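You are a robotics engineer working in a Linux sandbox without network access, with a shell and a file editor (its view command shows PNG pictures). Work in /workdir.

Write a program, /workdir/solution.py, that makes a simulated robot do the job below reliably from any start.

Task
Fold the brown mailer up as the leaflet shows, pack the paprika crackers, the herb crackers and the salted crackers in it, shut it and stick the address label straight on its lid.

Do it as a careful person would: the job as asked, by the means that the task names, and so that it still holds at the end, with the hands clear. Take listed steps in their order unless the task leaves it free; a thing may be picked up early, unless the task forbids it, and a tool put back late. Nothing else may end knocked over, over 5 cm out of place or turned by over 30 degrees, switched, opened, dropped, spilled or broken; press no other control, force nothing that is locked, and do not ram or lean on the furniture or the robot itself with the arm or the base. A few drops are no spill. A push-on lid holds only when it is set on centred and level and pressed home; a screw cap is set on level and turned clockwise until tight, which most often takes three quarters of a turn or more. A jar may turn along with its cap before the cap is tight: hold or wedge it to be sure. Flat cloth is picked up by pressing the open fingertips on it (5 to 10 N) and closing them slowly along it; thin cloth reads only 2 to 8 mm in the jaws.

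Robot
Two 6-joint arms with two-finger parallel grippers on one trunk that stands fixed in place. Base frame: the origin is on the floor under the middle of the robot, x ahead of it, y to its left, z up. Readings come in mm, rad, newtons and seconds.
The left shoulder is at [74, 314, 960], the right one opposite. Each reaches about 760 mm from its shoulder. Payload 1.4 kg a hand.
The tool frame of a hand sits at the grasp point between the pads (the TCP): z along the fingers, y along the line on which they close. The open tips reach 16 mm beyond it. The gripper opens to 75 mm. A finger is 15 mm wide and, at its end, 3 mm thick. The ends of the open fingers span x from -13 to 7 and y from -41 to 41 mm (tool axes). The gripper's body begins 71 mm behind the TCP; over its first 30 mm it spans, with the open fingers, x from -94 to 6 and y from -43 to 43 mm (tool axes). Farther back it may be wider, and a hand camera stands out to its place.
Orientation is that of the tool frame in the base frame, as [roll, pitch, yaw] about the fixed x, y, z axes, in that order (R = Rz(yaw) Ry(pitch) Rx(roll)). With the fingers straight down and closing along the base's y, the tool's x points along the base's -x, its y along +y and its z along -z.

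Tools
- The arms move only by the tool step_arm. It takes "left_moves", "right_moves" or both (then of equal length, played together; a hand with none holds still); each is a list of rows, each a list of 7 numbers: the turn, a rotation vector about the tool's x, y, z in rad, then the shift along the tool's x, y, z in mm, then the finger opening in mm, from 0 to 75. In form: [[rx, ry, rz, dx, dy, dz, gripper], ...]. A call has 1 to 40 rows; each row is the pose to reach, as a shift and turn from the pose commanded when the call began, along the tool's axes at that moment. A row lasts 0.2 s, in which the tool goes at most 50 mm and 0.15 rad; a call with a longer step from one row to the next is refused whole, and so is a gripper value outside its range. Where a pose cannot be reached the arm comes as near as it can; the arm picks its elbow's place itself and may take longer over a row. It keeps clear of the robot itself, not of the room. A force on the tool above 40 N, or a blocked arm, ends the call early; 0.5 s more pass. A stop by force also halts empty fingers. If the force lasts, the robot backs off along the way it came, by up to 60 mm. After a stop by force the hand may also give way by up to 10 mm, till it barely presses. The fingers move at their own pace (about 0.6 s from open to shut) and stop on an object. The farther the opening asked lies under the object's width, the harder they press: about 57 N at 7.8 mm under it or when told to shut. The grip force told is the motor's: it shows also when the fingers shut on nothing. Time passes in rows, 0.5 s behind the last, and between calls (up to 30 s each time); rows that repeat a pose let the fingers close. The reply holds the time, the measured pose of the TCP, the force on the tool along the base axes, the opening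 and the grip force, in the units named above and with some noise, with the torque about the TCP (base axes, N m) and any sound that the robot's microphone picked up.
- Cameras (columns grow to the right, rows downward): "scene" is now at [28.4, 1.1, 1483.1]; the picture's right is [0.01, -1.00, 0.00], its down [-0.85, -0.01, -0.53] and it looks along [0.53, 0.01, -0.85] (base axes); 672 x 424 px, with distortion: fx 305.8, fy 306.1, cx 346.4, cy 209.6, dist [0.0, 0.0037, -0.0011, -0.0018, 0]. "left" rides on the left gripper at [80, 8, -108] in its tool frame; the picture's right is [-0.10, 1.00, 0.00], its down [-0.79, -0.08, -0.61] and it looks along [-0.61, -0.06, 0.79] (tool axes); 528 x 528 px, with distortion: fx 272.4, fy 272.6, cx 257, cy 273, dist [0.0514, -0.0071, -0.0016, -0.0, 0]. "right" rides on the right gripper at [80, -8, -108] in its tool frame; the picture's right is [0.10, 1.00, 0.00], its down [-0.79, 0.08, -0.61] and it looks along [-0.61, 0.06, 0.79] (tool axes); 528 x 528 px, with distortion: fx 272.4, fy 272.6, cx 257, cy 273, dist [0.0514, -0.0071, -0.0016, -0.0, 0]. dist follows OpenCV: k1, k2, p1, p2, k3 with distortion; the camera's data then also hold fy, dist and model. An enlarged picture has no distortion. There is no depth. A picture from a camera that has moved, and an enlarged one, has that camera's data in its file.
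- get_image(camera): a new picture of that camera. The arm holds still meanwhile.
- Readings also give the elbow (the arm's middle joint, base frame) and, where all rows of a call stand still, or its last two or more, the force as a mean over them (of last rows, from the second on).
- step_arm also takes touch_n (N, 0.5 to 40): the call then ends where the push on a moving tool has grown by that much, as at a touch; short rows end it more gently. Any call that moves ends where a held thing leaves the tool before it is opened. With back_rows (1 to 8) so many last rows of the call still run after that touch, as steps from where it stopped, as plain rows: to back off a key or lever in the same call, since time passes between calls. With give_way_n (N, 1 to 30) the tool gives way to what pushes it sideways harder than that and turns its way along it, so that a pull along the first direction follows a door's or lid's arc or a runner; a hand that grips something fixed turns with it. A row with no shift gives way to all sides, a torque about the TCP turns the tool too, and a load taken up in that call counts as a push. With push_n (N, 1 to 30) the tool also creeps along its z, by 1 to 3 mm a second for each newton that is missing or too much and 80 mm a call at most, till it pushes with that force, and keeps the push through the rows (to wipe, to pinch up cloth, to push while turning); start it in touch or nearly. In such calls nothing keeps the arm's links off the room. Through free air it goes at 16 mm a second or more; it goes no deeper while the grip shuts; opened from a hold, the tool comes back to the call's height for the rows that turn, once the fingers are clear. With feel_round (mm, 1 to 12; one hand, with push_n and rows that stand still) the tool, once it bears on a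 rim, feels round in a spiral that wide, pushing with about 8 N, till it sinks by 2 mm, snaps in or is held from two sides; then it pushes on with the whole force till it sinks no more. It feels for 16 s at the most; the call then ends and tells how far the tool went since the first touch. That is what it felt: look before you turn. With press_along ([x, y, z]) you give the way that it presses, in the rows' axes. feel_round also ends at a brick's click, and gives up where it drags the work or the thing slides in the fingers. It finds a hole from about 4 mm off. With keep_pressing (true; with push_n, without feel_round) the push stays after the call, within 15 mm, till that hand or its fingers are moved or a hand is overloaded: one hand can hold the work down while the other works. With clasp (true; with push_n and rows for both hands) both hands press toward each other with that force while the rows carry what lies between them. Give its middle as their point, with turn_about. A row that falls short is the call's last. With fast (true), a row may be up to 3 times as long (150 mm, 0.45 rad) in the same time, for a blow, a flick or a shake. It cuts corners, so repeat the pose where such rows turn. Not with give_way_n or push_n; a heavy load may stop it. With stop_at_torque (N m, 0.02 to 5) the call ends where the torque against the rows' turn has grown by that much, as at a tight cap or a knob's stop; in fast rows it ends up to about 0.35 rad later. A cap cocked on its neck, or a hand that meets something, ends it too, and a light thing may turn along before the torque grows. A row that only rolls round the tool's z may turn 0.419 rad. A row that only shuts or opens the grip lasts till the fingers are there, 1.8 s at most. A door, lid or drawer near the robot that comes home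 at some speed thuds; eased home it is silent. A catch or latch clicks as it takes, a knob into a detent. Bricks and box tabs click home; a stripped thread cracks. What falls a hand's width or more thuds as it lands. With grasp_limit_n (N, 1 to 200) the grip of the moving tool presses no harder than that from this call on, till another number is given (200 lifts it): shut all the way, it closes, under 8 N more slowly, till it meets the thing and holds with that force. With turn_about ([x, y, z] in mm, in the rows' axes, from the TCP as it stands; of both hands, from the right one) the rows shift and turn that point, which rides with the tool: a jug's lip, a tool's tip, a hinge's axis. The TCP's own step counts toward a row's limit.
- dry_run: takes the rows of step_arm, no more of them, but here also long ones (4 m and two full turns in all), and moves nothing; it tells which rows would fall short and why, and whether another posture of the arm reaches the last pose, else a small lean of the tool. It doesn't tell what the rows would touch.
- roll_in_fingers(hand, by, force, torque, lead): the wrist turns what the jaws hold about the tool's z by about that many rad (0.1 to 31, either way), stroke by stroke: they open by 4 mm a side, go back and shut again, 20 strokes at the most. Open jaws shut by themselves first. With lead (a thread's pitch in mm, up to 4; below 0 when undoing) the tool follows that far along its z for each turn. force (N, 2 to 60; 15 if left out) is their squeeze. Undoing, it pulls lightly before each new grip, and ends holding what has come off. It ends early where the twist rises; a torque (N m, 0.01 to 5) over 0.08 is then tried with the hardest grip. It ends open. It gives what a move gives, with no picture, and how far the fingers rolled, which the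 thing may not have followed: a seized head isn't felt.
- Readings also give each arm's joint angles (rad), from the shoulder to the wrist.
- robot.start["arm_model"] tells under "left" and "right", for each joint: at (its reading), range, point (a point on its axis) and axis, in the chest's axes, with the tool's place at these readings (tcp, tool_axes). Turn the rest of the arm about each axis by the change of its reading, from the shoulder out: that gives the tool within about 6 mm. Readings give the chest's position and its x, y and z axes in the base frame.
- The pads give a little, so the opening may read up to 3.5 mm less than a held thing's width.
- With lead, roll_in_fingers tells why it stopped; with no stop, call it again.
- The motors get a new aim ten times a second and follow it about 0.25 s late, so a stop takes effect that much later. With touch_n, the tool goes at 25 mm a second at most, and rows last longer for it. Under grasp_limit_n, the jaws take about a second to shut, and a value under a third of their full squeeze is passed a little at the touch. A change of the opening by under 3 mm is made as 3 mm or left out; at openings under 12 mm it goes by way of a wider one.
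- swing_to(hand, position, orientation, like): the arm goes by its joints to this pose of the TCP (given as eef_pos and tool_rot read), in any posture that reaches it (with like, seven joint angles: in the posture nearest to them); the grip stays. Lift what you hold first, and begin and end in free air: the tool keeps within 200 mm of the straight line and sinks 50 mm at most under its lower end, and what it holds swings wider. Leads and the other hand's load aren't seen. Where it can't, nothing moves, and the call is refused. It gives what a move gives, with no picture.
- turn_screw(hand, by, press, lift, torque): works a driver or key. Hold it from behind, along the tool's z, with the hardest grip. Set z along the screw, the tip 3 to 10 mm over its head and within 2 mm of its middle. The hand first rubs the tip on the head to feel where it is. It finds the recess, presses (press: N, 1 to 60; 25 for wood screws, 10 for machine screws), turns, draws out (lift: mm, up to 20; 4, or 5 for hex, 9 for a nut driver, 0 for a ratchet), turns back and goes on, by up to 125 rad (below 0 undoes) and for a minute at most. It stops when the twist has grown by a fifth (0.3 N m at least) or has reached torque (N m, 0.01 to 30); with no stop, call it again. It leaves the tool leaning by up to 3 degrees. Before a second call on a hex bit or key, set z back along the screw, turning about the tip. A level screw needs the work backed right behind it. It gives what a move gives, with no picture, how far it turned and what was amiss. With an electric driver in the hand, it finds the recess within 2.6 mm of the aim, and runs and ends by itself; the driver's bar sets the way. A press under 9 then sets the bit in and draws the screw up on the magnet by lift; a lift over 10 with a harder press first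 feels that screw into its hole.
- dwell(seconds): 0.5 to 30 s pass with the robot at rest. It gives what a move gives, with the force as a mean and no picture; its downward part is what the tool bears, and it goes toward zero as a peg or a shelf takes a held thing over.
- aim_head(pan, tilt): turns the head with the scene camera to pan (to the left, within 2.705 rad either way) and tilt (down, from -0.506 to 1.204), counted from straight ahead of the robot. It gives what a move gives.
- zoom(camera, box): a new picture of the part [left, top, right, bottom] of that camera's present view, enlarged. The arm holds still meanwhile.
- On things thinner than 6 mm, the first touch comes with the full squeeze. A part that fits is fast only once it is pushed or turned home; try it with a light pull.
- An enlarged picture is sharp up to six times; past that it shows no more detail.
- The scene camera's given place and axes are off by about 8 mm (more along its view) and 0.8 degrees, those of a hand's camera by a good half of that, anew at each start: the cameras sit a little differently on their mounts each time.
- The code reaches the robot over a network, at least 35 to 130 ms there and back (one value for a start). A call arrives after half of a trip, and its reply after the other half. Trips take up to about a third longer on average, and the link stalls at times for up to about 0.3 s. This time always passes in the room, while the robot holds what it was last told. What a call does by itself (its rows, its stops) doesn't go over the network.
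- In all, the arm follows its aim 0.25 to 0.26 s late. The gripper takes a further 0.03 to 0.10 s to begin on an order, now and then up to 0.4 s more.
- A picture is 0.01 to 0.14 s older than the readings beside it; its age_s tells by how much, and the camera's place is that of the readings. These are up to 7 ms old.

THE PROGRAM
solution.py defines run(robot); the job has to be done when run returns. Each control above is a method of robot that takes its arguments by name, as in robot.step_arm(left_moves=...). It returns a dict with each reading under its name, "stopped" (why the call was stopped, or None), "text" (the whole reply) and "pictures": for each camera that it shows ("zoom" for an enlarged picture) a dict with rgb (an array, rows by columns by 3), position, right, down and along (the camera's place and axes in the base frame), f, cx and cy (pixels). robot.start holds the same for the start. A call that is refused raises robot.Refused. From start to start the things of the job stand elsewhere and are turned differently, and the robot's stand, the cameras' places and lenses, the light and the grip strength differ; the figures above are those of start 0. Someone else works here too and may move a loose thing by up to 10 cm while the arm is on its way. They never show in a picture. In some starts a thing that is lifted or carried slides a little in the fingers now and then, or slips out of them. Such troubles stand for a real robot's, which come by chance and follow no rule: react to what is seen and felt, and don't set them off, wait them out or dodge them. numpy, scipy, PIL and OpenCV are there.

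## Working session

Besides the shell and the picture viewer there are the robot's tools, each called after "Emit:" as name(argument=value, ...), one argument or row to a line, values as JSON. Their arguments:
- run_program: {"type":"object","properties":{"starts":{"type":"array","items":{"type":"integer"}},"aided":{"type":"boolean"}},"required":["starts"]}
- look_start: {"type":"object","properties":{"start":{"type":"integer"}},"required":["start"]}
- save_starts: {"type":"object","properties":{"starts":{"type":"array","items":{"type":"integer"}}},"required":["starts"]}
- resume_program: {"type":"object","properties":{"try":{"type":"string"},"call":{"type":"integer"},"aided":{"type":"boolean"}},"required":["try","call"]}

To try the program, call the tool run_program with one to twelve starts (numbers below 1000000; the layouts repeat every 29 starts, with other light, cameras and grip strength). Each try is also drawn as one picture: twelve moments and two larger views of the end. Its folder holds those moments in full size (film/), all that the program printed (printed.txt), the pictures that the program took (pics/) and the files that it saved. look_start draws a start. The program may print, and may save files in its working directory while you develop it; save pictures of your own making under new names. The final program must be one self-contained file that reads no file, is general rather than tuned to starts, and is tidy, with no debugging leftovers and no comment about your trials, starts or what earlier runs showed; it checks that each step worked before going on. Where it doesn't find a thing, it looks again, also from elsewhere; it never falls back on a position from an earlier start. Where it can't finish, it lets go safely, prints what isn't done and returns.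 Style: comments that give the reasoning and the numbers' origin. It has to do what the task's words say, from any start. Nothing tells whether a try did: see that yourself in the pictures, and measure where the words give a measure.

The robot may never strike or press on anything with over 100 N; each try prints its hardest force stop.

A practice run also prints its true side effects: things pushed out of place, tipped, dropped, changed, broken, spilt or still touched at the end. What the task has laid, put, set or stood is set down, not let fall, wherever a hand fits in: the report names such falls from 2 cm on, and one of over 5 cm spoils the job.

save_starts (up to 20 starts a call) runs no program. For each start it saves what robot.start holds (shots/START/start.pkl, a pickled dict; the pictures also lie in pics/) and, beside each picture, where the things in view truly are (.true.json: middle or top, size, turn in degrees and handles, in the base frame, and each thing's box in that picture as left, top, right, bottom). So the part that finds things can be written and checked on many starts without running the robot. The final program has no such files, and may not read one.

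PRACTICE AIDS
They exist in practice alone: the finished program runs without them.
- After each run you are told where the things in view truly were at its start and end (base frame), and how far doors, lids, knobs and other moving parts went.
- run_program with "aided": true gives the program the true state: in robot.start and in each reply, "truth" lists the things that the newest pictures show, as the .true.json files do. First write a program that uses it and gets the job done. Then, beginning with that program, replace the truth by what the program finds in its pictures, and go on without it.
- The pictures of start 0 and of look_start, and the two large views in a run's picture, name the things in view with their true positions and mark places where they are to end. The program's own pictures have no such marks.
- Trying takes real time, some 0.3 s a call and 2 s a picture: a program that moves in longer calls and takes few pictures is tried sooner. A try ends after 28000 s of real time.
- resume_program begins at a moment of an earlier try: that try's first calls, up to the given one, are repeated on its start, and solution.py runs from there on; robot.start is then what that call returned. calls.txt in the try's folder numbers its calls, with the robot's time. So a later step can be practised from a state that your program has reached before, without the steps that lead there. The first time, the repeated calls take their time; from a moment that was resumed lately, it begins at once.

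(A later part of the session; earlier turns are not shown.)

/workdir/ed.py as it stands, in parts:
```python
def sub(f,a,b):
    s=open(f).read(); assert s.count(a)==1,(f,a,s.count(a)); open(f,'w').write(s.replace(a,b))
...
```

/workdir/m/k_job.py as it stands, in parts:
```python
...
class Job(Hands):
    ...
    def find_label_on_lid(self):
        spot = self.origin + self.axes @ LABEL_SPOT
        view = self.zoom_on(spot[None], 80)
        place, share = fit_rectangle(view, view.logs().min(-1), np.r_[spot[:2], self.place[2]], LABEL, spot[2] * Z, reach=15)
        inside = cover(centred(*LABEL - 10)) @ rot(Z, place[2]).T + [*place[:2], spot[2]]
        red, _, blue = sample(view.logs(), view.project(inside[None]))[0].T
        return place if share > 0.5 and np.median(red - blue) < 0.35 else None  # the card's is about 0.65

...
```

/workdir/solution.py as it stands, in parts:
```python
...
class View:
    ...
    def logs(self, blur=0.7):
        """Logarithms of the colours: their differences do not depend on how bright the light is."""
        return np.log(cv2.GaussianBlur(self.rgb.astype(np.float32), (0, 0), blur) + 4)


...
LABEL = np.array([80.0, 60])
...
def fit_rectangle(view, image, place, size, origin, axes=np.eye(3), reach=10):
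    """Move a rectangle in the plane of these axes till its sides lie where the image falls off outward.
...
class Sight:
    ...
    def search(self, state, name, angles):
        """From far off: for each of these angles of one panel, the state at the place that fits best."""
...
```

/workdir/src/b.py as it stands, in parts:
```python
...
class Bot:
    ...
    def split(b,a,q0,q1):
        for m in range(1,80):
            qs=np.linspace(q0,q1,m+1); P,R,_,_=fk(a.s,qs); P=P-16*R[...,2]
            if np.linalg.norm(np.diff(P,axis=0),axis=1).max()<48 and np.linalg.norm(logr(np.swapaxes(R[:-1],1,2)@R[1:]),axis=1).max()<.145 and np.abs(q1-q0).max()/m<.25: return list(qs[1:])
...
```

```bash
cd /workdir; bash mk.sh; awk 'length>124{print FILENAME": "FNR": "length}' m/[a-w]_*.py; python3 -m pyflakes solution.py 2>&1 | head; python3 - <<'E'
import re,ast
s=open('solution.py').read(); t=ast.parse(s)
names=[n.name for n in ast.walk(t) if isinstance(n,(ast.FunctionDef,ast.ClassDef))]+[x.id for n in t.body if isinstance(n,ast.Assign) for tt in n.targets for x in ast.walk(tt) if isinstance(x,ast.Name)]
print([n for n in set(names) if len(re.findall(r'\b'+n+r'\b',s))<2])
print([l for l in s.split('\n') if re.search(r'\b(start|trial|run|tried|try \d|layout)s?\b',l) and ('#' in l or '"""' in l)])
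E
cat m/g_walls.py
```

```text
2718 solution.py
m/k_job.py: 236: 125
python3.13: No module named pyflakes
[]
['    """A step did not work out; the hands let go and it may be tried again."""', '# Link sizes and joint ranges are those of robot.start["arm_model"]. The joints are', 'WALL_X, SIDE_Y, LID_X, TUCK_X = 56.5, 98.2, 114.5, 223.7  # where the main creases run on the blank', 'PANELS = make_panels()  # outlines run anticlockwise', '    """Stands in for the job while some work is run through: it moves nothing and notes the poses."""', '        a slit runs all along either side wall; it is under a third as bright as the lid."""']
# ------------------------------------------------------------------ grips

OVERHANG_AT = 45.0  # the table's edge lies this far in front of the base's middle when the blank is see-sawed
NEAREST = 292.0  # any nearer, and the trunk is in the way of the see-sawing hand
FRONT_HELD = 85.0  # short of upright, so that the front ears swing clear of the base


def wall_axes(end, angle):
    """Crease point, direction up the wall and inward normal of the front (-1) or the back (1) wall."""
    return (np.array([end * WALL_X, 0, CARD / 2]), np.array([end * cos(angle), 0, sin(angle)]),
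            np.array([-end * sin(angle), 0, cos(angle)]))


def wall_grip(hand, end, angle, y=45, lean=30, height=30):
    """Over a wall's top edge, the hand leaning to its own side."""
    s = SIDE[hand]
    crease, up, inward = wall_axes(end, angle)
    return at(crease + s * y * Y + height * up, frame(-cos(lean) * up - s * sin(lean) * Y, s * inward), 0)


def lid_grip(hand, panel, angles, up, y, slant, off=0):
    """On the lid or one of its flaps, `up` from the lid's crease; the fingers slant from that direction to the side."""
    s = SIDE[hand]
    R, t = folded({'back': 90, **angles})[panel]
    return at(R @ [LID_X + up, s * y, off] + t, frame(R @ [-cos(slant), -s * sin(slant), 0], -s * R[:, 2]), 0)


def approach(job, hand, way):
    """Come near the mailer. Unless a hand holds it, someone may have moved it meanwhile."""
    job.move(hand, way)
    if not any(job.holds.values()) and not job.stays_put():
        job.move(hand)
        job.look()
        job.move(hand, way)


def take(job, hand, way, panel, opening=36, back=50, limits=()):
    """Come along the fingers' line with open jaws and grip a panel."""
    approach(job, hand, drawn_back(way, back, opening))
    job.go({hand: [opened(way, opening)] + [way] * 3}, 15)
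    job.expect_grip(hand, *limits)
    job.holds[hand] = panel


def let_go(job, hand, opening=30, back=50):
    way = job.aim(hand)
    job.go({hand: [way] + [opened(way, opening)] * 2 + [drawn_back(way, back, opening)]}, 20)
    job.holds[hand] = None


def bear(job, hand, newtons=10):
    """The mailer weighs 0.6 N; it only stays put while a hand bears down on it."""
    job.go({hand: pressing(None, newtons)})


def bring(job, work):
    """Carry the mailer, by the hand that holds it, to where some work goes best."""
    place = best_place(job, work)[0]
    if np.abs(place - job.place).max() > 1:
        job.carry(next(hand for hand in SIDE if job.holds[hand]), place)


def bring_and(job, work):
    bring(job, work)
    work(job)


def take_front(job, hand):
    job.look('front')
    front = job.angles['front']
    tilt = np.clip(front, 82, 95)  # a hand in line with a wall that leans out would come too near the trunk
    take(job, hand, shifted(wall_grip(hand, -1, tilt), 45 * (cos(tilt) - cos(front)) * X), 'front', 44)
    job.angles['front'] = 89 if job.rolled else FRONT_HELD  # a rolled side has fixed it
    job.go({hand: [wall_grip(hand, -1, job.angles['front'])]}, 10)


def hold_front(job, hand):
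    """Have this hand hold the front wall, taking over from the other one if need be."""
    def take_over(job):
        let_go(job, other(hand))
        job.move(other(hand))
        take_front(job, hand)
    if 'front' not in job.holds.values():
        job.release()
        lack = {h: best_place(job, lambda job: take_front(job, h), job.place[None])[1] for h in SIDE}
        take_front(job, hand if lack[hand] < lack[other(hand)] + 100 else other(hand))
    if not job.holds[hand]:
        bring_and(job, take_over)


# ------------------------------------------------------------------ front and back walls

def wing_grip(hand, back, droop, slant=75):
    """On a lid wing with the back wall at an angle; `droop` keeps the hand's body above the card's plane."""
    return lid_grip(hand, hand + ' wing', {'back': back, hand + ' wing': droop}, 56, 100, slant)


def push_out(job, work):
    """No finger gets under flat card, so both hands push the blank by its side flaps till it overhangs the table."""
    def behind(x, z, force=(0, 0, 0)):
        return {h: [at([x, s * 188, z], rot(Y, -12) @ DOWN, 0, force)] for h, s in SIDE.items()}
    x = max(job.edge_x + OVERHANG_AT, NEAREST)
    if job.place[0] < x + 8:
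        return
    places = grid(x, job.place[1] + np.array([-0.2, 0, 0.2]) * (job.place[0] - x), np.arange(-12, 13, 4))
    place = best_place(job, work, places)[0]
    for h, ways in behind(70, 50).items():
        job.move(h, ways[0])
    if not job.stays_put():
        raise Trouble('the blank has been moved')
    job.go(behind(70, 12))
    job.go(behind(70, 1, -2 * Z), 3)
    job.go(behind(60, 1, (-1.5, 0, -2)), 4)
    job.place = place
    job.go(behind(60, 1, (-1.5, 0, -2)), 12)
    job.go(behind(68, 15))
    job.go(behind(75, 60))


def grip_blank(job, hand):
    """One hand see-saws the overhang, which lifts the lid's end; the other grips a wing there."""
    helper, s = other(hand), SIDE[hand]
    point, axis = job.edge_line
    finger = at([-98, -s * 30, CARD], rot(Y, 22) @ rot(X, s * 15) @ rot(Z, s * 90) @ DOWN, 0)

    def seesaw(by):
        return at(turned(finger, rot(axis, -by), point).P, force=-1.2 * Z)
    grip = turned(wing_grip(hand, 0, 28), rot(axis, -22), point)
    job.move(hand, drawn_back(grip, 60, 60))
    job.move(helper, shifted(finger, 40 * Z))
    job.go({helper: [shifted(finger, 8 * Z)]}, 15)
    job.go({helper: [finger, seesaw(11), seesaw(21)]}, 5)
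    job.go({hand: [opened(grip, 60)] + [grip] * 3}, 20)
    job.expect_grip(hand)
    job.holds[hand] = hand + ' wing'
    job.go({helper: [at(seesaw(15).P + 15 * Z), shifted(finger, 60 * Z)]}, 20)


def pry_wing_up(job, hand):
    """With the lid pinned down, a pad bears on the wing's cut edge and takes it up by friction."""
    helper, s = other(hand), SIDE[hand]
    pin = at([182, -s * 15, CARD], rot(Y, -25) @ rot(X, s * 25) @ rot(Z, s * 90) @ DOWN, 0)
    R = rot(X, -s * 8) @ rot(Y, -8) @ DOWN

    def on_edge(angle, push=0, beyond=0, down=0):
        out, up = np.array([0, s * cos(angle), sin(angle)]), np.array([0, -s * sin(angle), cos(angle)])
        pad = [182, s * 86, 0] + (50 + beyond) * out
        return at(pad - s * 30 * R[:, 1], R, 60, min(1.5, angle / 15) * up - push * out - down * Z)
    approach(job, hand, shifted(on_edge(0, 0, 14), 30 * Z))
    job.move(helper, shifted(pin, 40 * Z))
    job.go({helper: [shifted(pin, 8 * Z)], hand: [shifted(on_edge(0, 0, 14), 8 * Z)]}, 15)
    job.go({helper: pressing(pin.P, 15), hand: [on_edge(0, 0, 14), on_edge(0, 0, 14, 3)]}, 4)
    job.go({hand: [on_edge(0, push, 0, down) for push, down in ((1, 3), (4, 3), (8, 3), (8, 1.5))]}, 4)
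    job.go({hand: [on_edge(angle, 8 - angle / 14) for angle in (2, 4, 8, 20, 35, 50, 65, 80, 80, 80)]}, 3)
    job.go({hand: [on_edge(62, 1), on_edge(50, 0, 18)]}, 6)
    job.go({hand: [shifted(job.aim(hand), [0, s * 25, 30])], helper: [pin, shifted(pin, 50 * Z)]}, 15)
    job.angles[hand + ' wing'] = 38
    job.move(helper)


def grip_raised_wing(job, hand):
    """The hand rises as it comes in, or its lower finger would meet the table."""
    wing = hand + ' wing'
    if job.angles[wing] < 20:
        pry_wing_up(job, hand)
    grip = wing_grip(hand, 0, max(28, job.angles[wing]))
    approach(job, hand, drawn_back(grip, 70, 26))
    job.look(wing)
    if job.angles[wing] < 20:
        raise Trouble('the wing has not come up')
    grip = wing_grip(hand, 0, max(28, job.angles[wing]))
    job.go({hand: [drawn_back(grip, 50, 26), drawn_back(grip, 22, 26), opened(dangling(grip, 4), 26)]
            + [dangling(grip, 4)] * 3}, 8)
    job.expect_grip(hand)
    job.holds[hand] = wing


def dangling(way, pitch):
    """With the blank's front edge on the table and its far end lifted."""
    return turned(way, rot(Y, -pitch), -114 * X)


def lid_fork(hand, back, droop, force=1.4, opening=24, up=66, y=70):
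    """Open jaws round the lid's edge: they push it without fighting the crease's own path."""
    crease, along, inward = wall_axes(1, back)
    P = crease + (LID_X - WALL_X + up) * along + SIDE[hand] * y * Y + (opening - CARD) / 2 * inward
    slant = 75 - 0.3 * max(0, back - 90)  # past upright, the wrist needs the fingers to point more downward
    return at(P, wing_grip(hand, back, droop, slant).R, opening, force * inward)


def crease_back(job, hand):
    """The helper presses the base down while the wing is raised, and the back wall's crease gives way."""
    helper, s = other(hand), SIDE[hand]
    finger = at([0, -s * 25, 3], rot(Y, -18) @ rot(X, s * 25) @ rot(Z, s * 90) @ DOWN, 0)
    job.go({hand: [dangling(wing_grip(hand, 0, 28), 15)]})
    job.move(helper, shifted(finger, 80 * Z))
    job.go({helper: [shifted(finger, 38 * Z)]}, 15)
    job.go({helper: [at(dangling(finger, pitch).P, force=-f * Z)
                     for pitch, f in ((12, 1), (8, 3), (4, 4), (0, 5), (0, 9), (0, 13))],
            hand: [loaded(dangling(wing_grip(hand, back, 28), pitch), f * wall_axes(1, back)[2], -0.08 * f * Y)
                   for pitch, back, f in ((15, 0, 0), (10, 10, 1), (5, 21, 1), (0, 33, 1))]}, 10)
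    job.angles.update({'back': 24, 'lid': 8, hand + ' wing': 28})
    job.look()
    grip = job.aim(hand)
    job.go({hand: [loaded(turned(grip, rot(Y, 33 - back), wall_axes(1, 0)[0]), f * wall_axes(1, back)[2], -0.08 * f * Y)
                   for back, f in ((50, 1.5), (70, 1.5), (92, 1.5), (65, 0.5), (44, 0))]})
    # Only where the wall stays up by itself may the jaws open, or the lid would drop out of them.
    job.go({hand: [lid_fork(hand, 40, 22, 0, y=88), lid_fork(hand, 40, 18, 0)]}, 12)
    job.holds[hand] = None
    job.angles.update({'back': 44, 'lid': 2, hand + ' wing': 12})
    job.go({helper: [job.aim(helper), shifted(finger, 20 * Z)]})


def overfold_back(job, hand):
    """The lid sweeps over the base, so the helper holds the side flap down instead."""
    helper, s = other(hand), SIDE[hand]
    flap = at([-12, -s * 197, 3], rot(X, s * 24) @ rot(Z, s * 78) @ DOWN, 64)
    job.move(helper, shifted(flap, 25 * Z))
    job.go({helper: [shifted(flap, 8 * Z)]})
    job.go({helper: pressing(flap.P, 15)}, 4)
    job.go({hand: [lid_fork(hand, *way, up=76) for way in ((65, 15, 0.7), (90, 5), (115, -3), (141, -8))]})
    job.go({hand: [lid_fork(hand, 115, -3, 0.7), lid_fork(hand, 90, 8, 0.3), lid_fork(hand, 61, 20, 0, 36, y=105)]})
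    job.go({helper: [flap, shifted(flap, 50 * Z)], hand: [drawn_back(job.aim(hand), 55)]}, 20)
    job.angles.update({'back': 61, 'lid': 0})


def place_for_back(job, hand):
    return best_place(job, lambda job: (crease_back(job, hand), overfold_back(job, hand)))


def choose_lead(job):
    """The hand that raises the back wall: the far one has more room at the lid, unless something cramps its helper."""
    return min(SIDE, key=lambda hand: place_for_back(job, hand)[1] + 3 * SIDE[hand] * job.place[1])


def raise_back(job, hand):
    job.release()
    job.park()
    job.look_afresh()
    if job.angles['back'] < 15:
        grip = partial(grip_blank if job.edge_x > NEAREST - 70 else grip_raised_wing, hand=hand)
        push_out(job, grip)
        job.look()
        if job.place[0] > max(job.edge_x + OVERHANG_AT, NEAREST) + 15:
            raise Trouble('the blank does not overhang the table')
        grip(job)
        lifted = shifted(dangling(wing_grip(hand, 0, 28), 13), 28 * Z)  # or the table's edge catches in the blank's slits
        job.go({hand: [lifted]})
        job.carry(hand, place_for_back(job, hand)[0], lifted)
        job.expect_at(hand, 18)
        crease_back(job, hand)
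    else:
        fork = lid_fork(hand, job.angles['back'], 22, 0, 44)
        fork = shifted(fork, -20 * wall_axes(1, job.angles['back'])[2])
        job.move(hand, drawn_back(fork, 90))
        job.go({hand: [fork]}, 20)
    overfold_back(job, hand)
    job.look('back')


def front_grip(hand, front, pitch=0):
    return turned(wall_grip(hand, -1, front, 60, 38), rot(Y, pitch), WALL_X * X)


def lift_front(job, hand):
    """Pushing the creased back wall down by its wing tips the base up, and the other hand can grip the front wall."""
    helper, back = other(hand), job.angles['back']
    job.go({hand: [loaded(wing_grip(hand, *way), -Z) for way in ((back - 15, 25), (back - 41, 28))]})
    job.angles.update({'base': 35, 'back': back - 6, hand + ' wing': 28})
    job.look('base')
    # The hand stands at 20 degrees to the flat wall, as its wrist cannot turn further.
    take(job, helper, shifted(front_grip(helper, 20, job.angles['base']), -12 * wall_axes(-1, 56)[2]), 'front', 56, 60)
    let_go(job, hand, 24, 70)
    job.move(hand)
    job.go({helper: [loaded(front_grip(helper, *way), moment=0.2 * Y) for way in ((30, 30), (45, 20), (62, 10), (80, 0))]},
           20)
    job.angles.update({'base': 0, 'front': 80, 'back': back - 6, hand + ' wing': 12})


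def overfold_front(job, hand):
    """Card takes its set over some seconds; folded this far, the wall stays at over 70 degrees."""
    ways = [loaded(front_grip(hand, front), -2.5 * Z, 0.2 * Y) for front in np.linspace(90, 130, 5)]
    job.go({hand: ways + ways[-1:] * 14})
    job.go({hand: [front_grip(hand, 105), wall_grip(hand, -1, FRONT_HELD, 60, 38)]})
    job.angles['front'] = FRONT_HELD


def raise_front(job, hand):
    if job.angles['front'] < 25:
        job.release()
        take(job, hand, wing_grip(hand, job.angles['back'], 20), hand + ' wing', back=60)
        bring_and(job, lambda job: lift_front(job, hand))
    else:
        hold_front(job, other(hand))
    bring_and(job, lambda job: overfold_front(job, other(hand)))
    job.look('back')
```

```bash
cd /workdir; cat m/h_sides.py m/f_plan.py
```

```text
# ------------------------------------------------------------------ ears and side walls

EAR_IN = 58.0  # an ear that rests this far in is swept the rest of the way by its side wall
FLAP_UP = 17.0  # under a side flap that rests this high, a finger gets without help
SLACK = 9.0  # a fold that has since gone back by more than this has to be made again


def push_ear(job, hand, ear):
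    """A fingertip sweeps the ear to 155 degrees, from where it springs back to about 78."""
    s, end, wall = SIDE[hand], 1 if 'back' in ear else -1, job.angles[PANELS[ear].parent]
    x, astern = end * (WALL_X + max(18, 16 / sin(wall))), end * (20 + 14 * cos(wall)) / sin(wall)
    flat = ['base', ear] + [f'{h} {part}' for h in SIDE for part in ('outer', 'top', 'inner')
                            if job.angles[h + ' outer'] < 10]

    def station(angle, behind=5, aside=(0, 0, 0)):
        angles = {**job.angles, ear: angle}
        R, t = folded(angles)[ear]
        P = np.maximum(R @ [x, s * 133, -behind] + t, [-np.inf, -np.inf, 15]) + aside
        return P, np.vstack([card_points(angles, flat), (COVER[ear] + 10 * Z) @ R.T + t])
    ways = route(job, hand, [station(0, 5, (astern, s * 40, 40)), station(0, 5, (astern, 0, 0))]
                 + [station(angle) for angle in (0, 25, 50, 75, 100, 120, 140, 155, 130, 100)]
                 + [station(85, 18), station(85, 18, (0, s * 30, 30))])
    job.move(hand, ways[0])
    job.go({hand: ways[1:10]}, 12)
    job.go({hand: ways[10:]}, 20)
    job.angles[ear] = 76


def fold_ears(job, hand):
    def typical_poses(job):
        for x, y, z, toward, tilt, spin in ((80, 173, 60, 80, 40, 10), (75, 133, 20, 80, 45, 10), (35, 70, 25, 135, 55, 25),
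                                            (-70, 133, 20, 120, 55, -80), (-30, 65, 20, 85, 55, -90)):
            job.move(hand, at([x, s * y, z], leaning(s * toward, tilt, s * spin), 0))
    s, ears = SIDE[hand], (hand + ' back ear', hand + ' front ear')
    hold_front(job, other(hand))
    bring(job, typical_poses)
    bear(job, other(hand))
    for ear in ears:
        job.look(*ears)
        if job.angles[ear] < EAR_IN:
            push_ear(job, hand, ear)
    job.move(hand)
    job.look(*ears)


def flap_point(s, angle, behind=3):
    """Just outside a side flap that stands at this angle, 102 mm from its crease."""
    return np.array([0, s * (SIDE_Y + 102 * cos(angle) + behind * sin(angle)),
                     CARD / 2 + 102 * sin(angle) - behind * cos(angle)])


def lift_flap(job, hand):
    """The holder rolls the mailer so that a fingertip gets under the side flap, which then creases it."""
    s, holder = SIDE[hand], other(hand)
    held = job.angles['front']
    job.angles['front'] = held if job.rolled else 78  # leaning out, the wall lifts its ear, which would wedge the flap down
    level, R = wall_grip(holder, -1, job.angles['front']), rot(X, -s * 48) @ rot(Y, -15) @ DOWN
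    job.go({holder: [level]})
    job.look()
    job.move(hand, at([0, s * 250, 80], R, 0))
    job.go({holder: [turned(level, rot(X, s * 11), -s * 110 * Y)]})
    job.go({hand: [at([0, s * y, z]) for y, z in ((242, 45), (232, 9), (198, 9))]}, 15)
    job.go({hand: [at(flap_point(s, angle, 5)) for angle in (15, 25, 35)],
            holder: [level, at(force=-3 * Z), at(force=-6 * Z)]}, 20)
    job.go({hand: [at(flap_point(s, angle, 5)) for angle in (45, 60, 75, 90, 98)]}, 15)
    job.go({hand: [at(flap_point(s, angle, 5)) for angle in (85, 70, 55, 42)] + [at([0, s * 220, 85])]}, 25)
    job.go({holder: [wall_grip(holder, -1, held)]})
    job.angles.update({hand + ' outer': 38, 'front': held})


def easier_side(job, sides, work, holder):
    """The side on which work(job, side) has more room; a handover of the front wall counts a little against it."""
    def cost(side):
        def rehearsed(job):
            job.release()
            take_front(job, holder(side))
            work(job, side)
        return best_place(job, rehearsed)[1] + 40 * (job.holds[holder(side)] != 'front')
    return sides[0] if len(sides) == 1 else min(sides, key=cost)


def curled(job, hand):
    return job.angles[hand + ' top'] + job.angles[hand + ' inner'] > 50


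def flap_up(job, hand, slack=0):
    return job.angles[hand + ' outer'] >= FLAP_UP - slack or curled(job, hand)


def raise_flap(job):
    hand = easier_side(job, [hand for hand in SIDE if not flap_up(job, hand)], lift_flap, other)
    hold_front(job, other(hand))
    bring_and(job, lambda job: lift_flap(job, hand))
    job.move(hand)
    job.look(hand + ' outer')


def straddle(s, P, tilt, opening, force=(0, 0, 0), lean=30):
    """Jaws across a side wall, the inner fingertip at P."""
    R = rot(X, -s * tilt) @ rot(Y, -lean) @ DOWN
    return at(P + R[:, 1] * s * opening / 2 - 5 * X, R, opening, force)


def inner_point(s, angle, x=0, up=45):
    """On the inner wall, as it rolls over the top of the upright outer one."""
    return np.array([x, s * (96 - up * sin(angle) + 3 * cos(angle)), 60 + up * cos(angle) + 3 * sin(angle)])


def inward_and_down(s, angle):
    return -2.5 * np.array([0, s * cos(angle), sin(angle)])


def stand_flap_up(job, hand):
    """Push the flap upright; the jaws open on the way, for the outer finger will back the wall."""
    s = SIDE[hand]

    def push(angle, tilt, opening):
        return straddle(s, flap_point(s, angle), tilt, opening, lean=15 + min(angle, 90) / 6)
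    under = push(np.clip(job.angles[hand + ' outer'] - 9, 5, 10), 42, 0)  # the ears may have pressed it down
    job.move(hand, shifted(under, [0, s * 36, 45]))
    job.go({hand: [shifted(under, [0, s * 34, 2]), under]}, 15)
    job.go({hand: [push(*stage) for stage in ((34, 42, 0), (50, 40, 0), (62, 35, 14), (70, 35, 28), (78, 35, 42),
                                              (86, 35, 56), (92, 35, 56))]}, 15)


def fold_top(job, hand):
    s = SIDE[hand]
    job.go({hand: [straddle(s, inner_point(s, angle), 35 - angle / 4, 56, inward_and_down(s, angle))
                   for angle in (15, 30, 45, 60, 75, 90, 100)]}, 10)


def fold_top_and_front(job, hand):
    """While the inner finger folds the top, the outer one goes round to the front wall and keeps it upright:
    the ear of a leaning wall stands up into the fold and jams it."""
    s = SIDE[hand]

    def tips(angle, x, up, outer, aside, push=0):
        inner = inner_point(s, angle, x, up)
        span = np.multiply(outer, [1, s, 1]) - inner
        across, toward = unit(span), np.array([0.55, -s * aside, -0.8])
        opening = min(75, norm(span))
        return at(inner + across * opening / 2, frame(toward - across * (across @ toward), s * across), opening,
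                  inward_and_down(s, angle) * min(1, angle / 30) + push * X)
    job.go({hand: [tips(*stage) for stage in ((6, -25, 38, (-62, 132, 68), 0.5), (14, -33, 34, (-94, 106, 62), 0.4),
                                              (26, -33, 32, (-94, 80, 49), 0.25))]}, 12)
    job.expect_at(hand, 12)  # or the finger has caught on the corner
    job.go({hand: [tips(*stage, 0.25, 0.7) for stage in ((34, -16, 32, (-70, 78, 47)), (40, -8, 32, (-56, 78, 47)))]}, 6)
    job.go({hand: [tips(angle, -8, up, (-56, 76, 45), 0.2, 0.7)
                   for angle, up in ((52, 33), (65, 35), (78, 37), (90, 39), (100, 40), (100, 40))]}, 8)
    job.go({hand: [tips(100, x, 43, outer, 0.15) for x, outer in (
        (-12, (-72, 84, 42)), (-18, (-70, 108, 42)), (-15, (-36, 121, 42)), (-5, (-5, 110, 45)))]}, 12)


def curl_flap_up(job, hand):
    """A side that has sprung open again stays curled: the outer finger pushes it up, the inner one comes down on top."""
    s = SIDE[hand]

    def push(y, z, tilt, opening, inward, down=0):
        inner = np.array([0, s * (y - opening * cos(tilt)), z + opening * sin(tilt)])
        return straddle(s, inner, tilt, opening, (0, -s * inward, -down))
    job.move(hand, drawn_back(push(150, 40, 45, 62, 0), 45))
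    job.go({hand: [push(*stage) for stage in (
        (150, 40, 45, 62, 0), (132, 36, 44, 62, 1), (116, 41, 40, 60, 2), (103, 45, 32, 56, 2.5),
        (100, 45, 20, 54, 2), (100, 45, 10, 52, 1, 2))]}, 10)


def fold_inner_down(job, hand):
    """The inner finger takes the inner wall down while the outer one holds the outer wall against it.
    The jaws get low before they narrow: squeezed higher up, the wall's edge wedges on the base."""
    s = SIDE[hand]
    job.go({hand: [straddle(s, np.array([0, s * y, z]), tilt, (outside - y) / cos(tilt), -newtons * Z)
                   for y, z, tilt, outside, newtons in (
                       (54, 46, 8, 106, 2), (59, 36, 5, 104, 2), (64, 26, 2, 103, 2), (68, 19, 0, 103, 2.5),
                       (70, 16, 0, 103, 3), (74, 16, 0, 102, 3), (78, 16, 0, 102, 2.5))]}, 5)


def seat(job, hand):
    """Squeeze the double wall flat, then drag the inner wall down by friction till its tabs click into the base."""
    def pinch(z, opening, newtons=0):
        return at([-5, SIDE[hand] * 94, z], None, opening, -newtons * Z)
    try:
        for newtons in [16] + [19] * 5:  # a tight wall gives a little at each drag; from 20 N on the arm counts as blocked
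            job.go({hand: [pinch(15, 0)] * 5 + [pinch(17, 7)] * 4})
            job.expect_grip(hand, 5, 24)
            if job.width(hand) > 14:  # wedged; a lower grip frees it
                job.go({hand: [pinch(15, 32)] * 2 + [pinch(12, 32, 4)] * 3 + [pinch(12, 24, 3)]})
                continue
            job.go({hand: [pinch(13, 7, 12)] * 3 + [pinch(10, 7, newtons)] * 4}, 3)
            if job.hears_click():
                return
            job.go({hand: [pinch(14, 7)] * 2 + [pinch(20, 15)] * 2})
        raise Trouble(f'the tabs of the {hand} side do not click')
    finally:  # on any other way out, a wall that springs open would hook the fingers
        job.go({hand: [pinch(14, 7)] * 2 + [pinch(14, 14)] * 2 + [pinch(14, 36)] * 2 + [pinch(85, 36)]})


def press_top(job, hand):
    """The wall's top still slopes; pressing on it sends the tabs right home. It is 7 mm wide, so press at two places."""
    s = SIDE[hand]
    job.go({hand: [at([-10, s * 93, 80], rot(Y, -15) @ rot(Z, s * 45) @ DOWN, 0)]})
    for top in np.array([[-10, s * 93.5, 59], [-10, s * 90.5, 59]]):
        job.go({hand: [at(top + 9 * Z)] + pressing(top, 16) + [at(force=-16 * Z), at(top + 3 * Z), at(top + 9 * Z)]}, 4)
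    job.go({hand: [shifted(job.aim(hand), 30 * Z)]}, 15)


def push_wing_back(job, hand):
    """The wing by which the blank was lifted stands forward, in the side flap's way, till it is bent back."""
    s = SIDE[hand]
    job.move(hand, straddle(s, np.array([20, s * 130, 122]), 42, 0))
    job.go({hand: [at([38, s * 126, 118]), at([70, s * 124, 118], force=X), at(force=X), at([25, s * 132, 122])]}, 10)
    job.angles[hand + ' wing'] = 2


def roll_over(job, hand):
    if not flap_up(job, hand, SLACK):
        raise Trouble(f'the {hand} side flap has gone down again')
    if hand == job.lead:
        push_wing_back(job, hand)
    if curled(job, hand):
        curl_flap_up(job, hand)
    else:
        stand_flap_up(job, hand)
        (fold_top if job.rolled else fold_top_and_front)(job, hand)
    job.hears_click()
    job.angles.update({hand + ' outer': 50, hand + ' top': 38, hand + ' inner': 63})  # as it springs open if let go
    fold_inner_down(job, hand)
    seat(job, hand)
    job.angles.update({hand + ' ' + part: 90 for part in ('outer', 'top', 'inner', 'front ear', 'back ear')},
                      front=88, back=88)
    job.rolled.add(hand)
    press_top(job, hand)


def pull_lid_upright(job, hand):
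    """Take the lid from its side; by it the hand holds the back wall up and the base down."""
    def grip(back, opening=0, force=(0, 0, 0)):
        R = wall_grip(hand, -1, 180 - np.clip(back, 78, 86), lean=50).R  # leaning back keeps the lid off the other hand
        return at(wall_grip(hand, 1, back, 72, height=120).P, R, opening, force)
    job.move(hand, drawn_back(grip(job.angles['back'], 70), 90))
    job.go({hand: [grip(job.angles['back'], 70), grip(72, 36)] + [grip(78)] * 3}, 15)
    job.expect_grip(hand)
    job.holds[hand] = 'lid'
    job.go({hand: [grip(back, 0, (-0.8, 0, -newtons)) for back, newtons in ((84, 2), (89, 4), (93, 6), (93, 9))]}, 8)
    job.angles['back'] = 89


def take_side(job, hand):
    take(job, hand, at([-8, SIDE[hand] * 95, 28], rot(Y, -25) @ DOWN, 0), 'side', 40, 60, (6.5, 13))


def roll_first(job, hand):
    bear(job, hand)
    job.look('back')
    pull_lid_upright(job, other(hand))
    let_go(job, hand)
    job.angles['front'] = 74
    roll_over(job, hand)


def roll_second(job, hand):
    bear(job, other(hand))
    job.look()
    roll_over(job, hand)


def roll_side(job):
    """The ears only stay in the fold while both walls stand upright. Once one side is rolled, it keeps them so;
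    before that, the other hand has to hold the back wall."""
    if not job.rolled:
        flat = [side for side in SIDE if not curled(job, side)]  # on a curled side no finger is free for the front wall
        hand = easier_side(job, flat or list(SIDE), roll_first, lambda side: side)
        hold_front(job, hand)
        return bring_and(job, lambda job: roll_first(job, hand))
    helper, = job.rolled
    hand = other(helper)
    if job.holds[helper] != 'side':
        job.look()
        take_side(job, helper)
    if job.holds[hand]:
        let_go(job, hand, 40, 80)
        job.move(hand)
    bring_and(job, lambda job: roll_second(job, hand))


# ------------------------------------------------------------------ planning

class Rehearsal:
    """Stands in for the job while some work is run through: it moves nothing and notes the poses."""

    def __init__(self, job):
        self.angles, self.holds, self.rolled = dict(job.angles), dict(job.holds), set(job.rolled)
        self.lead, self.label_hold = job.lead, job.label_hold
        self.arms = {hand: Arm(side) for hand, side in SIDE.items()}
        self.tray_room = 0  # how far the card has to be from the tray
        self.aims = {hand: job.aim(hand) for hand in SIDE if job.holds[hand]}
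        self.moments, self.lids = [dict(self.aims)], [lid_block(self.angles)]
        self.edge_line = -OVERHANG_AT * X, Y

    def aim(self, hand):
        return loaded(self.aims[hand])

    def move(self, hand, way=None):
        self.aims.pop(hand, None)
        if way:
            self.go({hand: [way]})

    def go(self, ways, *pace, **options):
        for k in range(max(len(way) for way in ways.values())):
            for hand, way in ways.items():
                self.aims[hand] = filled(way[min(k, len(way) - 1)], self.aims.get(hand, at(opening=40)))
            noted = self.moments[-1]
            if any(hand not in noted or norm(way.P - noted[hand].P) + 60 * norm(way.R - noted[hand].R).max()
                   + 1.5 * norm(way.load - noted[hand].load) > 12 for hand, way in self.aims.items()):
                self.moments.append(dict(self.aims))
                self.lids.append(lid_block(self.angles))

    def release(self):
        self.aims, self.holds = {}, dict.fromkeys(SIDE)

    park = release

    def sense(self, *anything):
        """There is nothing to see, feel or hear in a rehearsal, and all goes well."""
        return True

    def width(self, hand):
        return 0

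    def label_in_jaws(self, hand):
        return np.zeros(3)

    look = stays_put = expect_grip = expect_at = hears_click = sense


def lid_block(angles):
    """The lid with its flaps as an obstacle, in the mailer's frame."""
    R, t = folded(angles)['lid']
    return Block(R @ [195, 0, 0] + t, R, np.array([80, 130, 2]))


def shortfall(value, wanted):
    return np.maximum(0, wanted - value) ** 2


def best_place(job, work, places=None):
    """The place for the mailer at which work(job) has the most reach and room, and what is still lacking there."""
    rehearsal = Rehearsal(job)
    work(rehearsal)
    if places is not None:
        return cheapest(job, rehearsal, places)

    def on_table(where):
        return where[where[:, 0] - WALL_X * cos(where[:, 2]) - SIDE_Y * np.abs(sin(where[:, 2])) > job.edge_x]
    places = grid(np.arange(300, 481, 20), job.place[1] + np.arange(-120, 121, 20), np.arange(-50, 51, 10))
    rough = cheapest(job, rehearsal, on_table(places))[0]
    return cheapest(job, rehearsal, on_table(np.vstack([rough + grid((-10, 0, 10), (-10, 0, 10), (-5, 0, 5)), job.place])))


def cheapest(job, rehearsal, places):
    def in_room(points, where):
        return np.c_[where[:, :2], np.full(len(where), job.table_z)][:, None] + points @ transposed(rot(Z, where[:, 2]))

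    # The card has to stay 15 mm from other things, also on its way.
    cost = 0.05 * norm(places[:, :2] - job.place[:2]) + 0.2 * np.abs(places[:, 2] - job.place[2])
    for share, angles in ((0.35, job.angles), (0.7, job.angles), (1, job.angles), (1, rehearsal.angles)):
        card = in_room(card_points(angles, ['base'])[::4], job.place + share * (places - job.place))
        gap = np.min([block_gap(card, block).min(1) for block in job.things.values()], 0)
        cost += 2 * shortfall(gap, 15 * share) + 1000 * (gap < 0)
    if 'tray' in job.things:
        above_tray = job.things['tray']._replace(half=TRAY / 2 + 300 * Z)
        cost += 0.1 * shortfall(block_gap(card, above_tray).min(1), rehearsal.tray_room)
    # Joints should stay 0.3 rad from their limits.
    moments, joints = rehearsal.moments, {}
    used = {hand: np.array([hand in moment for moment in moments]) for hand in SIDE}
    ways = {hand: [moment[hand] for moment in moments if hand in moment] for hand in SIDE if used[hand].any()}
    kept = np.argsort(cost)[:600]
    places, cost = places[kept], cost[kept]
    for hand, way in ways.items():
        joints[hand], room = job.arms[hand].solve(in_room(np.array([w.P for w in way]), places),
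                                                  rot(Z, places[:, 2])[:, None] @ np.array([w.R for w in way]))
        cost += 3000 * shortfall(room.min(1), 0.3) + 3000 * shortfall(room.min(1), 0.1)
    # The arms' clearance is dear to compute, so the places are taken in the order of their cost so far.
    best = None, np.inf
    for batch in np.array_split(np.argsort(cost), len(cost) // 25 + 1):
        if cost[batch[0]] >= best[1]:
            break
        balls = {hand: job.arms[hand].balls(joints[hand][batch], [w.opening for w in way]) for hand, way in ways.items()}
        total = cost[batch] + sum(0.5 * shortfall(job.things_gap(b).min(1), 22) for b in balls.values())
        for hand, way in ways.items():
            loads = 1.25 * np.array([w.load for w in way]).reshape(-1, 2, 3)  # a second try presses harder
            wrench = (loads @ transposed(rot(Z, places[batch, 2]))[:, None]).reshape(len(batch), -1, 6)
            gaps = job.arms[hand].trunk_gap(joints[hand][batch], [w.opening for w in way], wrench)
            total += 0.5 * shortfall(gaps.min(1) - job.margin, 24)
            # The wrist may brush the standing lid, but not push it over.
            lids = [lid for lid, moment in zip(rehearsal.lids, moments) if hand in moment]
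            wrist = (balls[hand][..., -9:, :] - in_room(np.zeros((1, 3)), places[batch])[:, None]) \
                @ rot(Z, places[batch, 2])[:, None]
            gaps = block_gap(wrist, Block(np.array([lid.centre for lid in lids])[:, None],
                                          np.array([lid.axes for lid in lids]), lids[0].half)) - RADII[-9:]
            total += 0.04 * shortfall(gaps.min((1, 2)), 0)
        both = used['left'] & used['right']
        if both.any():
            total += 0.3 * shortfall(arms_gap(*(balls[hand][:, both[used[hand]]] for hand in SIDE)).min(1), 15)
        best = min(best, (places[batch[total.argmin()]], total.min()), key=lambda pair: pair[1])
    return best


def route(job, hand, stations):
    """Waypoints through (fingertip point, card points) stations that keep the hand clear and turn it little."""
    leans = leaning(*(grid(range(40, 181, 20), (25, 40, 52), range(-180, 180, 20)) * [SIDE[hand], 1, 1]).T)
    turn = np.degrees(np.arccos(np.clip((leans.reshape(-1, 9) @ leans.reshape(-1, 9).T - 1) / 2, -1, 1)))
    total, came_from = np.zeros(len(leans)), []
    for P, card in stations:
        q, room = job.arms[hand].solve(job.origin + job.axes @ P, job.axes @ leans)
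        gap = np.full(len(leans), -50.0)
        gap[room > 0.12] = job.clearance(hand, q[room > 0.12], 0, card[norm(card - P) < 150])
        onward = total[:, None] + turn ** 2 / 100 + turn / 10
        came_from.append(onward.argmin(0))
        total = onward.min(0) + shortfall(gap, 12)
    chosen = [total.argmin()]
    for before in came_from[:0:-1]:
        chosen.insert(0, before[chosen[0]])
    return [at(P, leans[k], 0) for (P, _), k in zip(stations, chosen)]
```

```bash
cd /workdir; sed -n 232,238p m/k_job.py; cat > e.py <<'E'
from ed import *
sub(K,"""        place, share = fit_rectangle(view, view.logs().min(-1), np.r_[spot[:2], self.place[2]], LABEL, spot[2] * Z, reach=15)
""","""        meant = np.r_[spot[:2], self.place[2]]
        place, share = fit_rectangle(view, view.logs().min(-1), meant, LABEL, spot[2] * Z, reach=15)
""")
E
python3 e.py; bash mk.sh; rm -rf m_097; cp -r m m_097; cp solution.py sol_097.py
```

```text
    def find_label_on_lid(self):
        spot = self.origin + self.axes @ LABEL_SPOT
        view = self.zoom_on(spot[None], 80)
        place, share = fit_rectangle(view, view.logs().min(-1), np.r_[spot[:2], self.place[2]], LABEL, spot[2] * Z, reach=15)
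        inside = cover(centred(*LABEL - 10)) @ rot(Z, place[2]).T + [*place[:2], spot[2]]
        red, _, blue = sample(view.logs(), view.project(inside[None]))[0].T
2719 solution.py
```

Emit:
run_program(
  starts=[143,144,149,126,127,128,129,130,131,132,133,134],
)

```text
start 143: the program ran to its end; ended at 879 s after 402 calls; force stops 0; side effects: none; picture: runs/097_start143/film.png
truly, at the start (base frame, mm): brown mailer middle [335.0, -104.0, 741.0], turned -90.0 degrees; paprika crackers middle [415.0, 212.0, 753.0], turned -102.0 degrees; brown mailer inside top [339.0, -104.0, 743.0], turned -90.0 degrees; herb crackers middle [487.0, 193.0, 753.0], turned -109.0 degrees; salted crackers middle [560.0, 174.0, 753.0], turned -103.0 degrees; address label middle [281.0, -518.0, 815.0], turned -84.0 degrees; brown mailer right front ear middle [251.0, -224.0, 741.0], turned to -0.0 degrees (shut 90.0, open 0.0); brown mailer right outer wall middle [336.0, -231.0, 741.0], turned to -0.0 degrees (shut 90.0, open 0.0); brown mailer front wall middle [249.0, -104.0, 741.0], turned to 0.0 degrees (shut 90.0, open 0.0); brown mailer right wall top middle [336.0, -263.0, 741.0], turned to 0.0 degrees (shut 90.0, open 0.0); brown mailer right inner wall middle [336.0, -295.0, 741.0], turned to 0.0 degrees (shut 90.0, open 0.0); brown mailer right back ear middle [420.0, -223.0, 741.0], turned to 0.0 degrees (shut 90.0, open 0.0); brown mailer back wall middle [420.0, -103.0, 741.0], turned to -0.0 degrees (shut 90.0, open 0.0); brown mailer left front ear middle [250.0, 16.0, 741.0], turned to -0.0 degrees (shut 90.0, open 0.0); brown mailer left outer wall middle [334.0, 24.0, 741.0], turned to -0.0 degrees (shut 90.0, open 0.0);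 brown mailer right lid wing middle [506.0, -211.0, 741.0], turned to 0.0 degrees (shut 90.0, open 0.0)
truly, at the end (base frame, mm): brown mailer middle [396.0, -34.0, 741.0], turned -96.0 degrees; salted crackers middle [405.0, 18.0, 752.0], turned -6.0 degrees; address label middle [395.0, -59.0, 799.0], turned -96.0 degrees; label feeder middle [324.0, -513.0, 777.0], turned -84.0 degrees; brown mailer right wall top middle [387.0, -129.0, 799.0], turned to 91.7 degrees (shut 90.0, open 0.0); order tray middle [488.0, 192.0, 746.0], turned -105.0 degrees; brown mailer right outer wall middle [387.0, -132.0, 771.0], turned to 89.5 degrees (shut 90.0, open 0.0); brown mailer right lid wing middle [388.0, -121.0, 776.0], turned to 90.0 degrees (shut 90.0, open 0.0); brown mailer right inner wall middle [387.0, -125.0, 771.0], turned to 87.6 degrees (shut 90.0, open 0.0); brown mailer right front ear middle [355.0, -126.0, 769.0], turned to 89.5 degrees (shut 90.0, open 0.0); brown mailer left wall top middle [406.0, 60.0, 799.0], turned to 92.5 degrees (shut 90.0, open 0.0); brown mailer left outer wall middle [406.0, 64.0, 771.0], turned to 89.5 degrees (shut 90.0, open 0.0)
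truly, parts that move: brown mailer right front ear turns from 90 (shut) to 0 (open) degrees: -0 at the start, -0 to 150.5 on the way, 89.5 at the end; brown mailer right outer wall turns from 90 (shut) to 0 (open) degrees: -0 at the start, -0.1 to 90.5 on the way, 89.5 at the end; brown mailer front wall turns from 90 (shut) to 0 (open) degrees: 0 at the start, 0 to 128.4 on the way, 89.3 at the end; brown mailer right wall top turns from 90 (shut) to 0 (open) degrees: 0 at the start, -0.3 to 97.6 on the way, 91.7 at the end; brown mailer right inner wall turns from 90 (shut) to 0 (open) degrees: 0 at the start, 0 to 110.7 on the way, 87.6 at the end; brown mailer right back ear turns from 90 (shut) to 0 (open) degrees: 0 at the start, -0.1 to 152.3 on the way, 89.5 at the end; brown mailer back wall turns from 90 (shut) to 0 (open) degrees: -0 at the start, -0 to 91.3 on the way, 91.1 at the end; brown mailer left front ear turns from 90 (shut) to 0 (open) degrees: -0 at the start, -0 to 143.7 on the way, 89.5 at the end
raise the back wall: the wing has not come up
The label lies 0.4 degrees from straight.
The mailer is packed, shut and labelled.

start 144: the program ran to its end; ended at 866 s after 415 calls; force stops 0; side effects: none; picture: runs/097_start144/film.png
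truly, at the start (base frame, mm): brown mailer middle [418.0, -8.0, 741.0], turned -73.0 degrees; paprika crackers middle [569.0, 271.0, 753.0], turned 81.0 degrees; brown mailer inside top [422.0, -7.0, 743.0], turned -73.0 degrees; herb crackers middle [496.0, 287.0, 753.0], turned 74.0 degrees; salted crackers middle [422.0, 303.0, 753.0], turned 80.0 degrees; address label middle [434.0, -407.0, 815.0], turned -92.0 degrees; brown mailer front wall middle [337.0, -33.0, 741.0], turned to 0.0 degrees (shut 90.0, open 0.0); brown mailer right front ear middle [372.0, -147.0, 741.0], turned to -0.0 degrees (shut 90.0, open 0.0); brown mailer left inner wall middle [364.0, 175.0, 741.0], turned to 0.0 degrees (shut 90.0, open 0.0); brown mailer right outer wall middle [455.0, -131.0, 741.0], turned to -0.0 degrees (shut 90.0, open 0.0); brown mailer left wall top middle [373.0, 145.0, 741.0], turned to 0.0 degrees (shut 90.0, open 0.0); brown mailer right wall top middle [464.0, -162.0, 741.0], turned to 0.0 degrees (shut 90.0, open 0.0); brown mailer left outer wall middle [382.0, 114.0, 741.0], turned to -0.0 degrees (shut 90.0, open 0.0); brown mailer left front ear middle [304.0, 82.0, 741.0], turned to -0.0 degrees (shut 90.0, open 0.0); brown mailer right inner wall middle [473.0, -192.0, 741.0], turned to 0.0 degrees (shut 90.0, open 0.0); brown mailer back wall middle [501.0, 16.0, 741.0], turned to -0.0 degrees (shut 90.0, open 0.0)
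truly, at the end (base frame, mm): brown mailer middle [338.0, 91.0, 741.0], turned -96.0 degrees; paprika crackers middle [344.0, 137.0, 752.0], turned -6.0 degrees; address label middle [336.0, 69.0, 799.0], turned -95.0 degrees; label feeder middle [477.0, -408.0, 777.0], turned -92.0 degrees; brown mailer left wall top middle [348.0, 186.0, 799.0], turned to 92.2 degrees (shut 90.0, open 0.0); brown mailer left outer wall middle [348.0, 189.0, 771.0], turned to 89.5 degrees (shut 90.0, open 0.0); brown mailer left inner wall middle [347.0, 182.0, 771.0], turned to 87.1 degrees (shut 90.0, open 0.0); brown mailer left lid wing middle [347.0, 173.0, 776.0], turned to 103.3 degrees (shut 90.0, open 0.0); brown mailer left front ear middle [316.0, 189.0, 769.0], turned to 89.5 degrees (shut 90.0, open 0.0); order tray middle [496.0, 287.0, 746.0], turned 78.0 degrees; brown mailer lid middle [338.0, 91.0, 797.0], turned to 91.4 degrees (shut 90.0, open 0.0); brown mailer back wall middle [393.0, 85.0, 771.0], turned to 91.1 degrees (shut 90.0, open 0.0); brown mailer front wall middle [281.0, 97.0, 770.0], turned to 89.3 degrees (shut 90.0, open 0.0); brown mailer tuck flap middle [284.0, 97.0, 769.0], turned to 88.2 degrees (shut 90.0, open 0.0)
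truly, parts that move: brown mailer front wall turns from 90 (shut) to 0 (open) degrees: 0 at the start, -3.6 to 129 on the way, 89.3 at the end; brown mailer right front ear turns from 90 (shut) to 0 (open) degrees: -0 at the start, -0 to 148.1 on the way, 89.5 at the end; brown mailer left inner wall turns from 90 (shut) to 0 (open) degrees: 0 at the start, 0 to 110 on the way, 87.1 at the end; brown mailer right outer wall turns from 90 (shut) to 0 (open) degrees: -0 at the start, -0.4 to 90.5 on the way, 89.5 at the end; brown mailer left wall top turns from 90 (shut) to 0 (open) degrees: 0 at the start, -0.1 to 98.6 on the way, 92.2 at the end; brown mailer right wall top turns from 90 (shut) to 0 (open) degrees: 0 at the start, -0.2 to 98.4 on the way, 92 at the end; brown mailer left outer wall turns from 90 (shut) to 0 (open) degrees: -0 at the start, -0 to 90.4 on the way, 89.5 at the end; brown mailer left front ear turns from 90 (shut) to 0 (open) degrees: -0 at the start, -0 to 145 on the way, 89.5 at the end
stick the label on: a pose is out of reach
The label lies 0.8 degrees from straight.
The mailer is packed, shut and labelled.

start 149: the program ran to its end; ended at 628 s after 367 calls; force stops 1, the hardest at 40 N; side effects: none; picture: runs/097_start149/film.png
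truly, at the start (base frame, mm): brown mailer middle [426.0, 41.0, 741.0], turned -101.0 degrees; paprika crackers middle [432.0, 415.0, 753.0], turned -94.0 degrees; brown mailer inside top [430.0, 40.0, 743.0], turned -101.0 degrees; herb crackers middle [506.0, 406.0, 753.0], turned -101.0 degrees; salted crackers middle [580.0, 396.0, 753.0], turned -95.0 degrees; address label middle [426.0, -312.0, 815.0], turned -87.0 degrees; label feeder middle [469.0, -310.0, 777.0], turned -87.0 degrees; brown mailer right inner wall middle [390.0, -147.0, 741.0], turned to 0.0 degrees (shut 90.0, open 0.0); brown mailer right wall top middle [396.0, -116.0, 741.0], turned to 0.0 degrees (shut 90.0, open 0.0); brown mailer right outer wall middle [402.0, -84.0, 741.0], turned to -0.0 degrees (shut 90.0, open 0.0); order tray middle [506.0, 406.0, 746.0], turned -97.0 degrees; brown mailer right front ear middle [321.0, -60.0, 741.0], turned to -0.0 degrees (shut 90.0, open 0.0); brown mailer right back ear middle [486.0, -93.0, 741.0], turned to 0.0 degrees (shut 90.0, open 0.0); brown mailer left front ear middle [367.0, 175.0, 741.0], turned to -0.0 degrees (shut 90.0, open 0.0)
truly, at the end (base frame, mm): brown mailer middle [430.0, 99.0, 741.0], turned -100.0 degrees; paprika crackers middle [413.0, 104.0, 752.0], turned 168.0 degrees; brown mailer inside top [434.0, 99.0, 743.0], turned -100.0 degrees; herb crackers middle [435.0, 105.0, 770.0], turned 165.0 degrees; salted crackers middle [426.0, 46.0, 752.0], turned 167.0 degrees; address label middle [425.0, -315.0, 815.0], turned -86.0 degrees; brown mailer left lid wing middle [509.0, 195.0, 855.0], turned to -2.6 degrees (shut 90.0, open 0.0); label feeder middle [468.0, -312.0, 777.0], turned -86.0 degrees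; brown mailer tuck flap middle [490.0, 89.0, 935.0], turned to 1.1 degrees (shut 90.0, open 0.0); brown mailer left wall top middle [447.0, 193.0, 799.0], turned to 91.8 degrees (shut 90.0, open 0.0); order tray middle [506.0, 406.0, 746.0], turned -97.0 degrees; brown mailer left outer wall middle [448.0, 196.0, 771.0], turned to 89.5 degrees (shut 90.0, open 0.0); brown mailer left inner wall middle [447.0, 189.0, 771.0], turned to 87.5 degrees (shut 90.0, open 0.0); brown mailer lid middle [488.0, 89.0, 854.0], turned to -1.0 degrees (shut 90.0, open 0.0); brown mailer front wall middle [374.0, 110.0, 770.0], turned to 89.3 degrees (shut 90.0, open 0.0); brown mailer right lid wing middle [469.0, -18.0, 855.0], turned to -1.9 degrees (shut 90.0, open 0.0)
truly, parts that move: brown mailer right inner wall turns from 90 (shut) to 0 (open) degrees: 0 at the start, 0 to 109.9 on the way, 86.5 at the end; brown mailer right wall top turns from 90 (shut) to 0 (open) degrees: 0 at the start, 0 to 98.5 on the way, 92.8 at the end; brown mailer right outer wall turns from 90 (shut) to 0 (open) degrees: -0 at the start, -0 to 90.3 on the way, 89.5 at the end; brown mailer right front ear turns from 90 (shut) to 0 (open) degrees: -0 at the start, -0 to 146.1 on the way, 89.5 at the end; brown mailer right back ear turns from 90 (shut) to 0 (open) degrees: 0 at the start, -0.9 to 153.1 on the way, 89.5 at the end; brown mailer left front ear turns from 90 (shut) to 0 (open) degrees: -0 at the start, -0 to 146.7 on the way, 89.5 at the end; brown mailer left inner wall turns from 90 (shut) to 0 (open) degrees: 0 at the start, 0 to 111.1 on the way, 87.5 at the end; brown mailer left wall top turns from 90 (shut) to 0 (open) degrees: 0 at the start, -0.2 to 98.6 on the way, 91.8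 at the end
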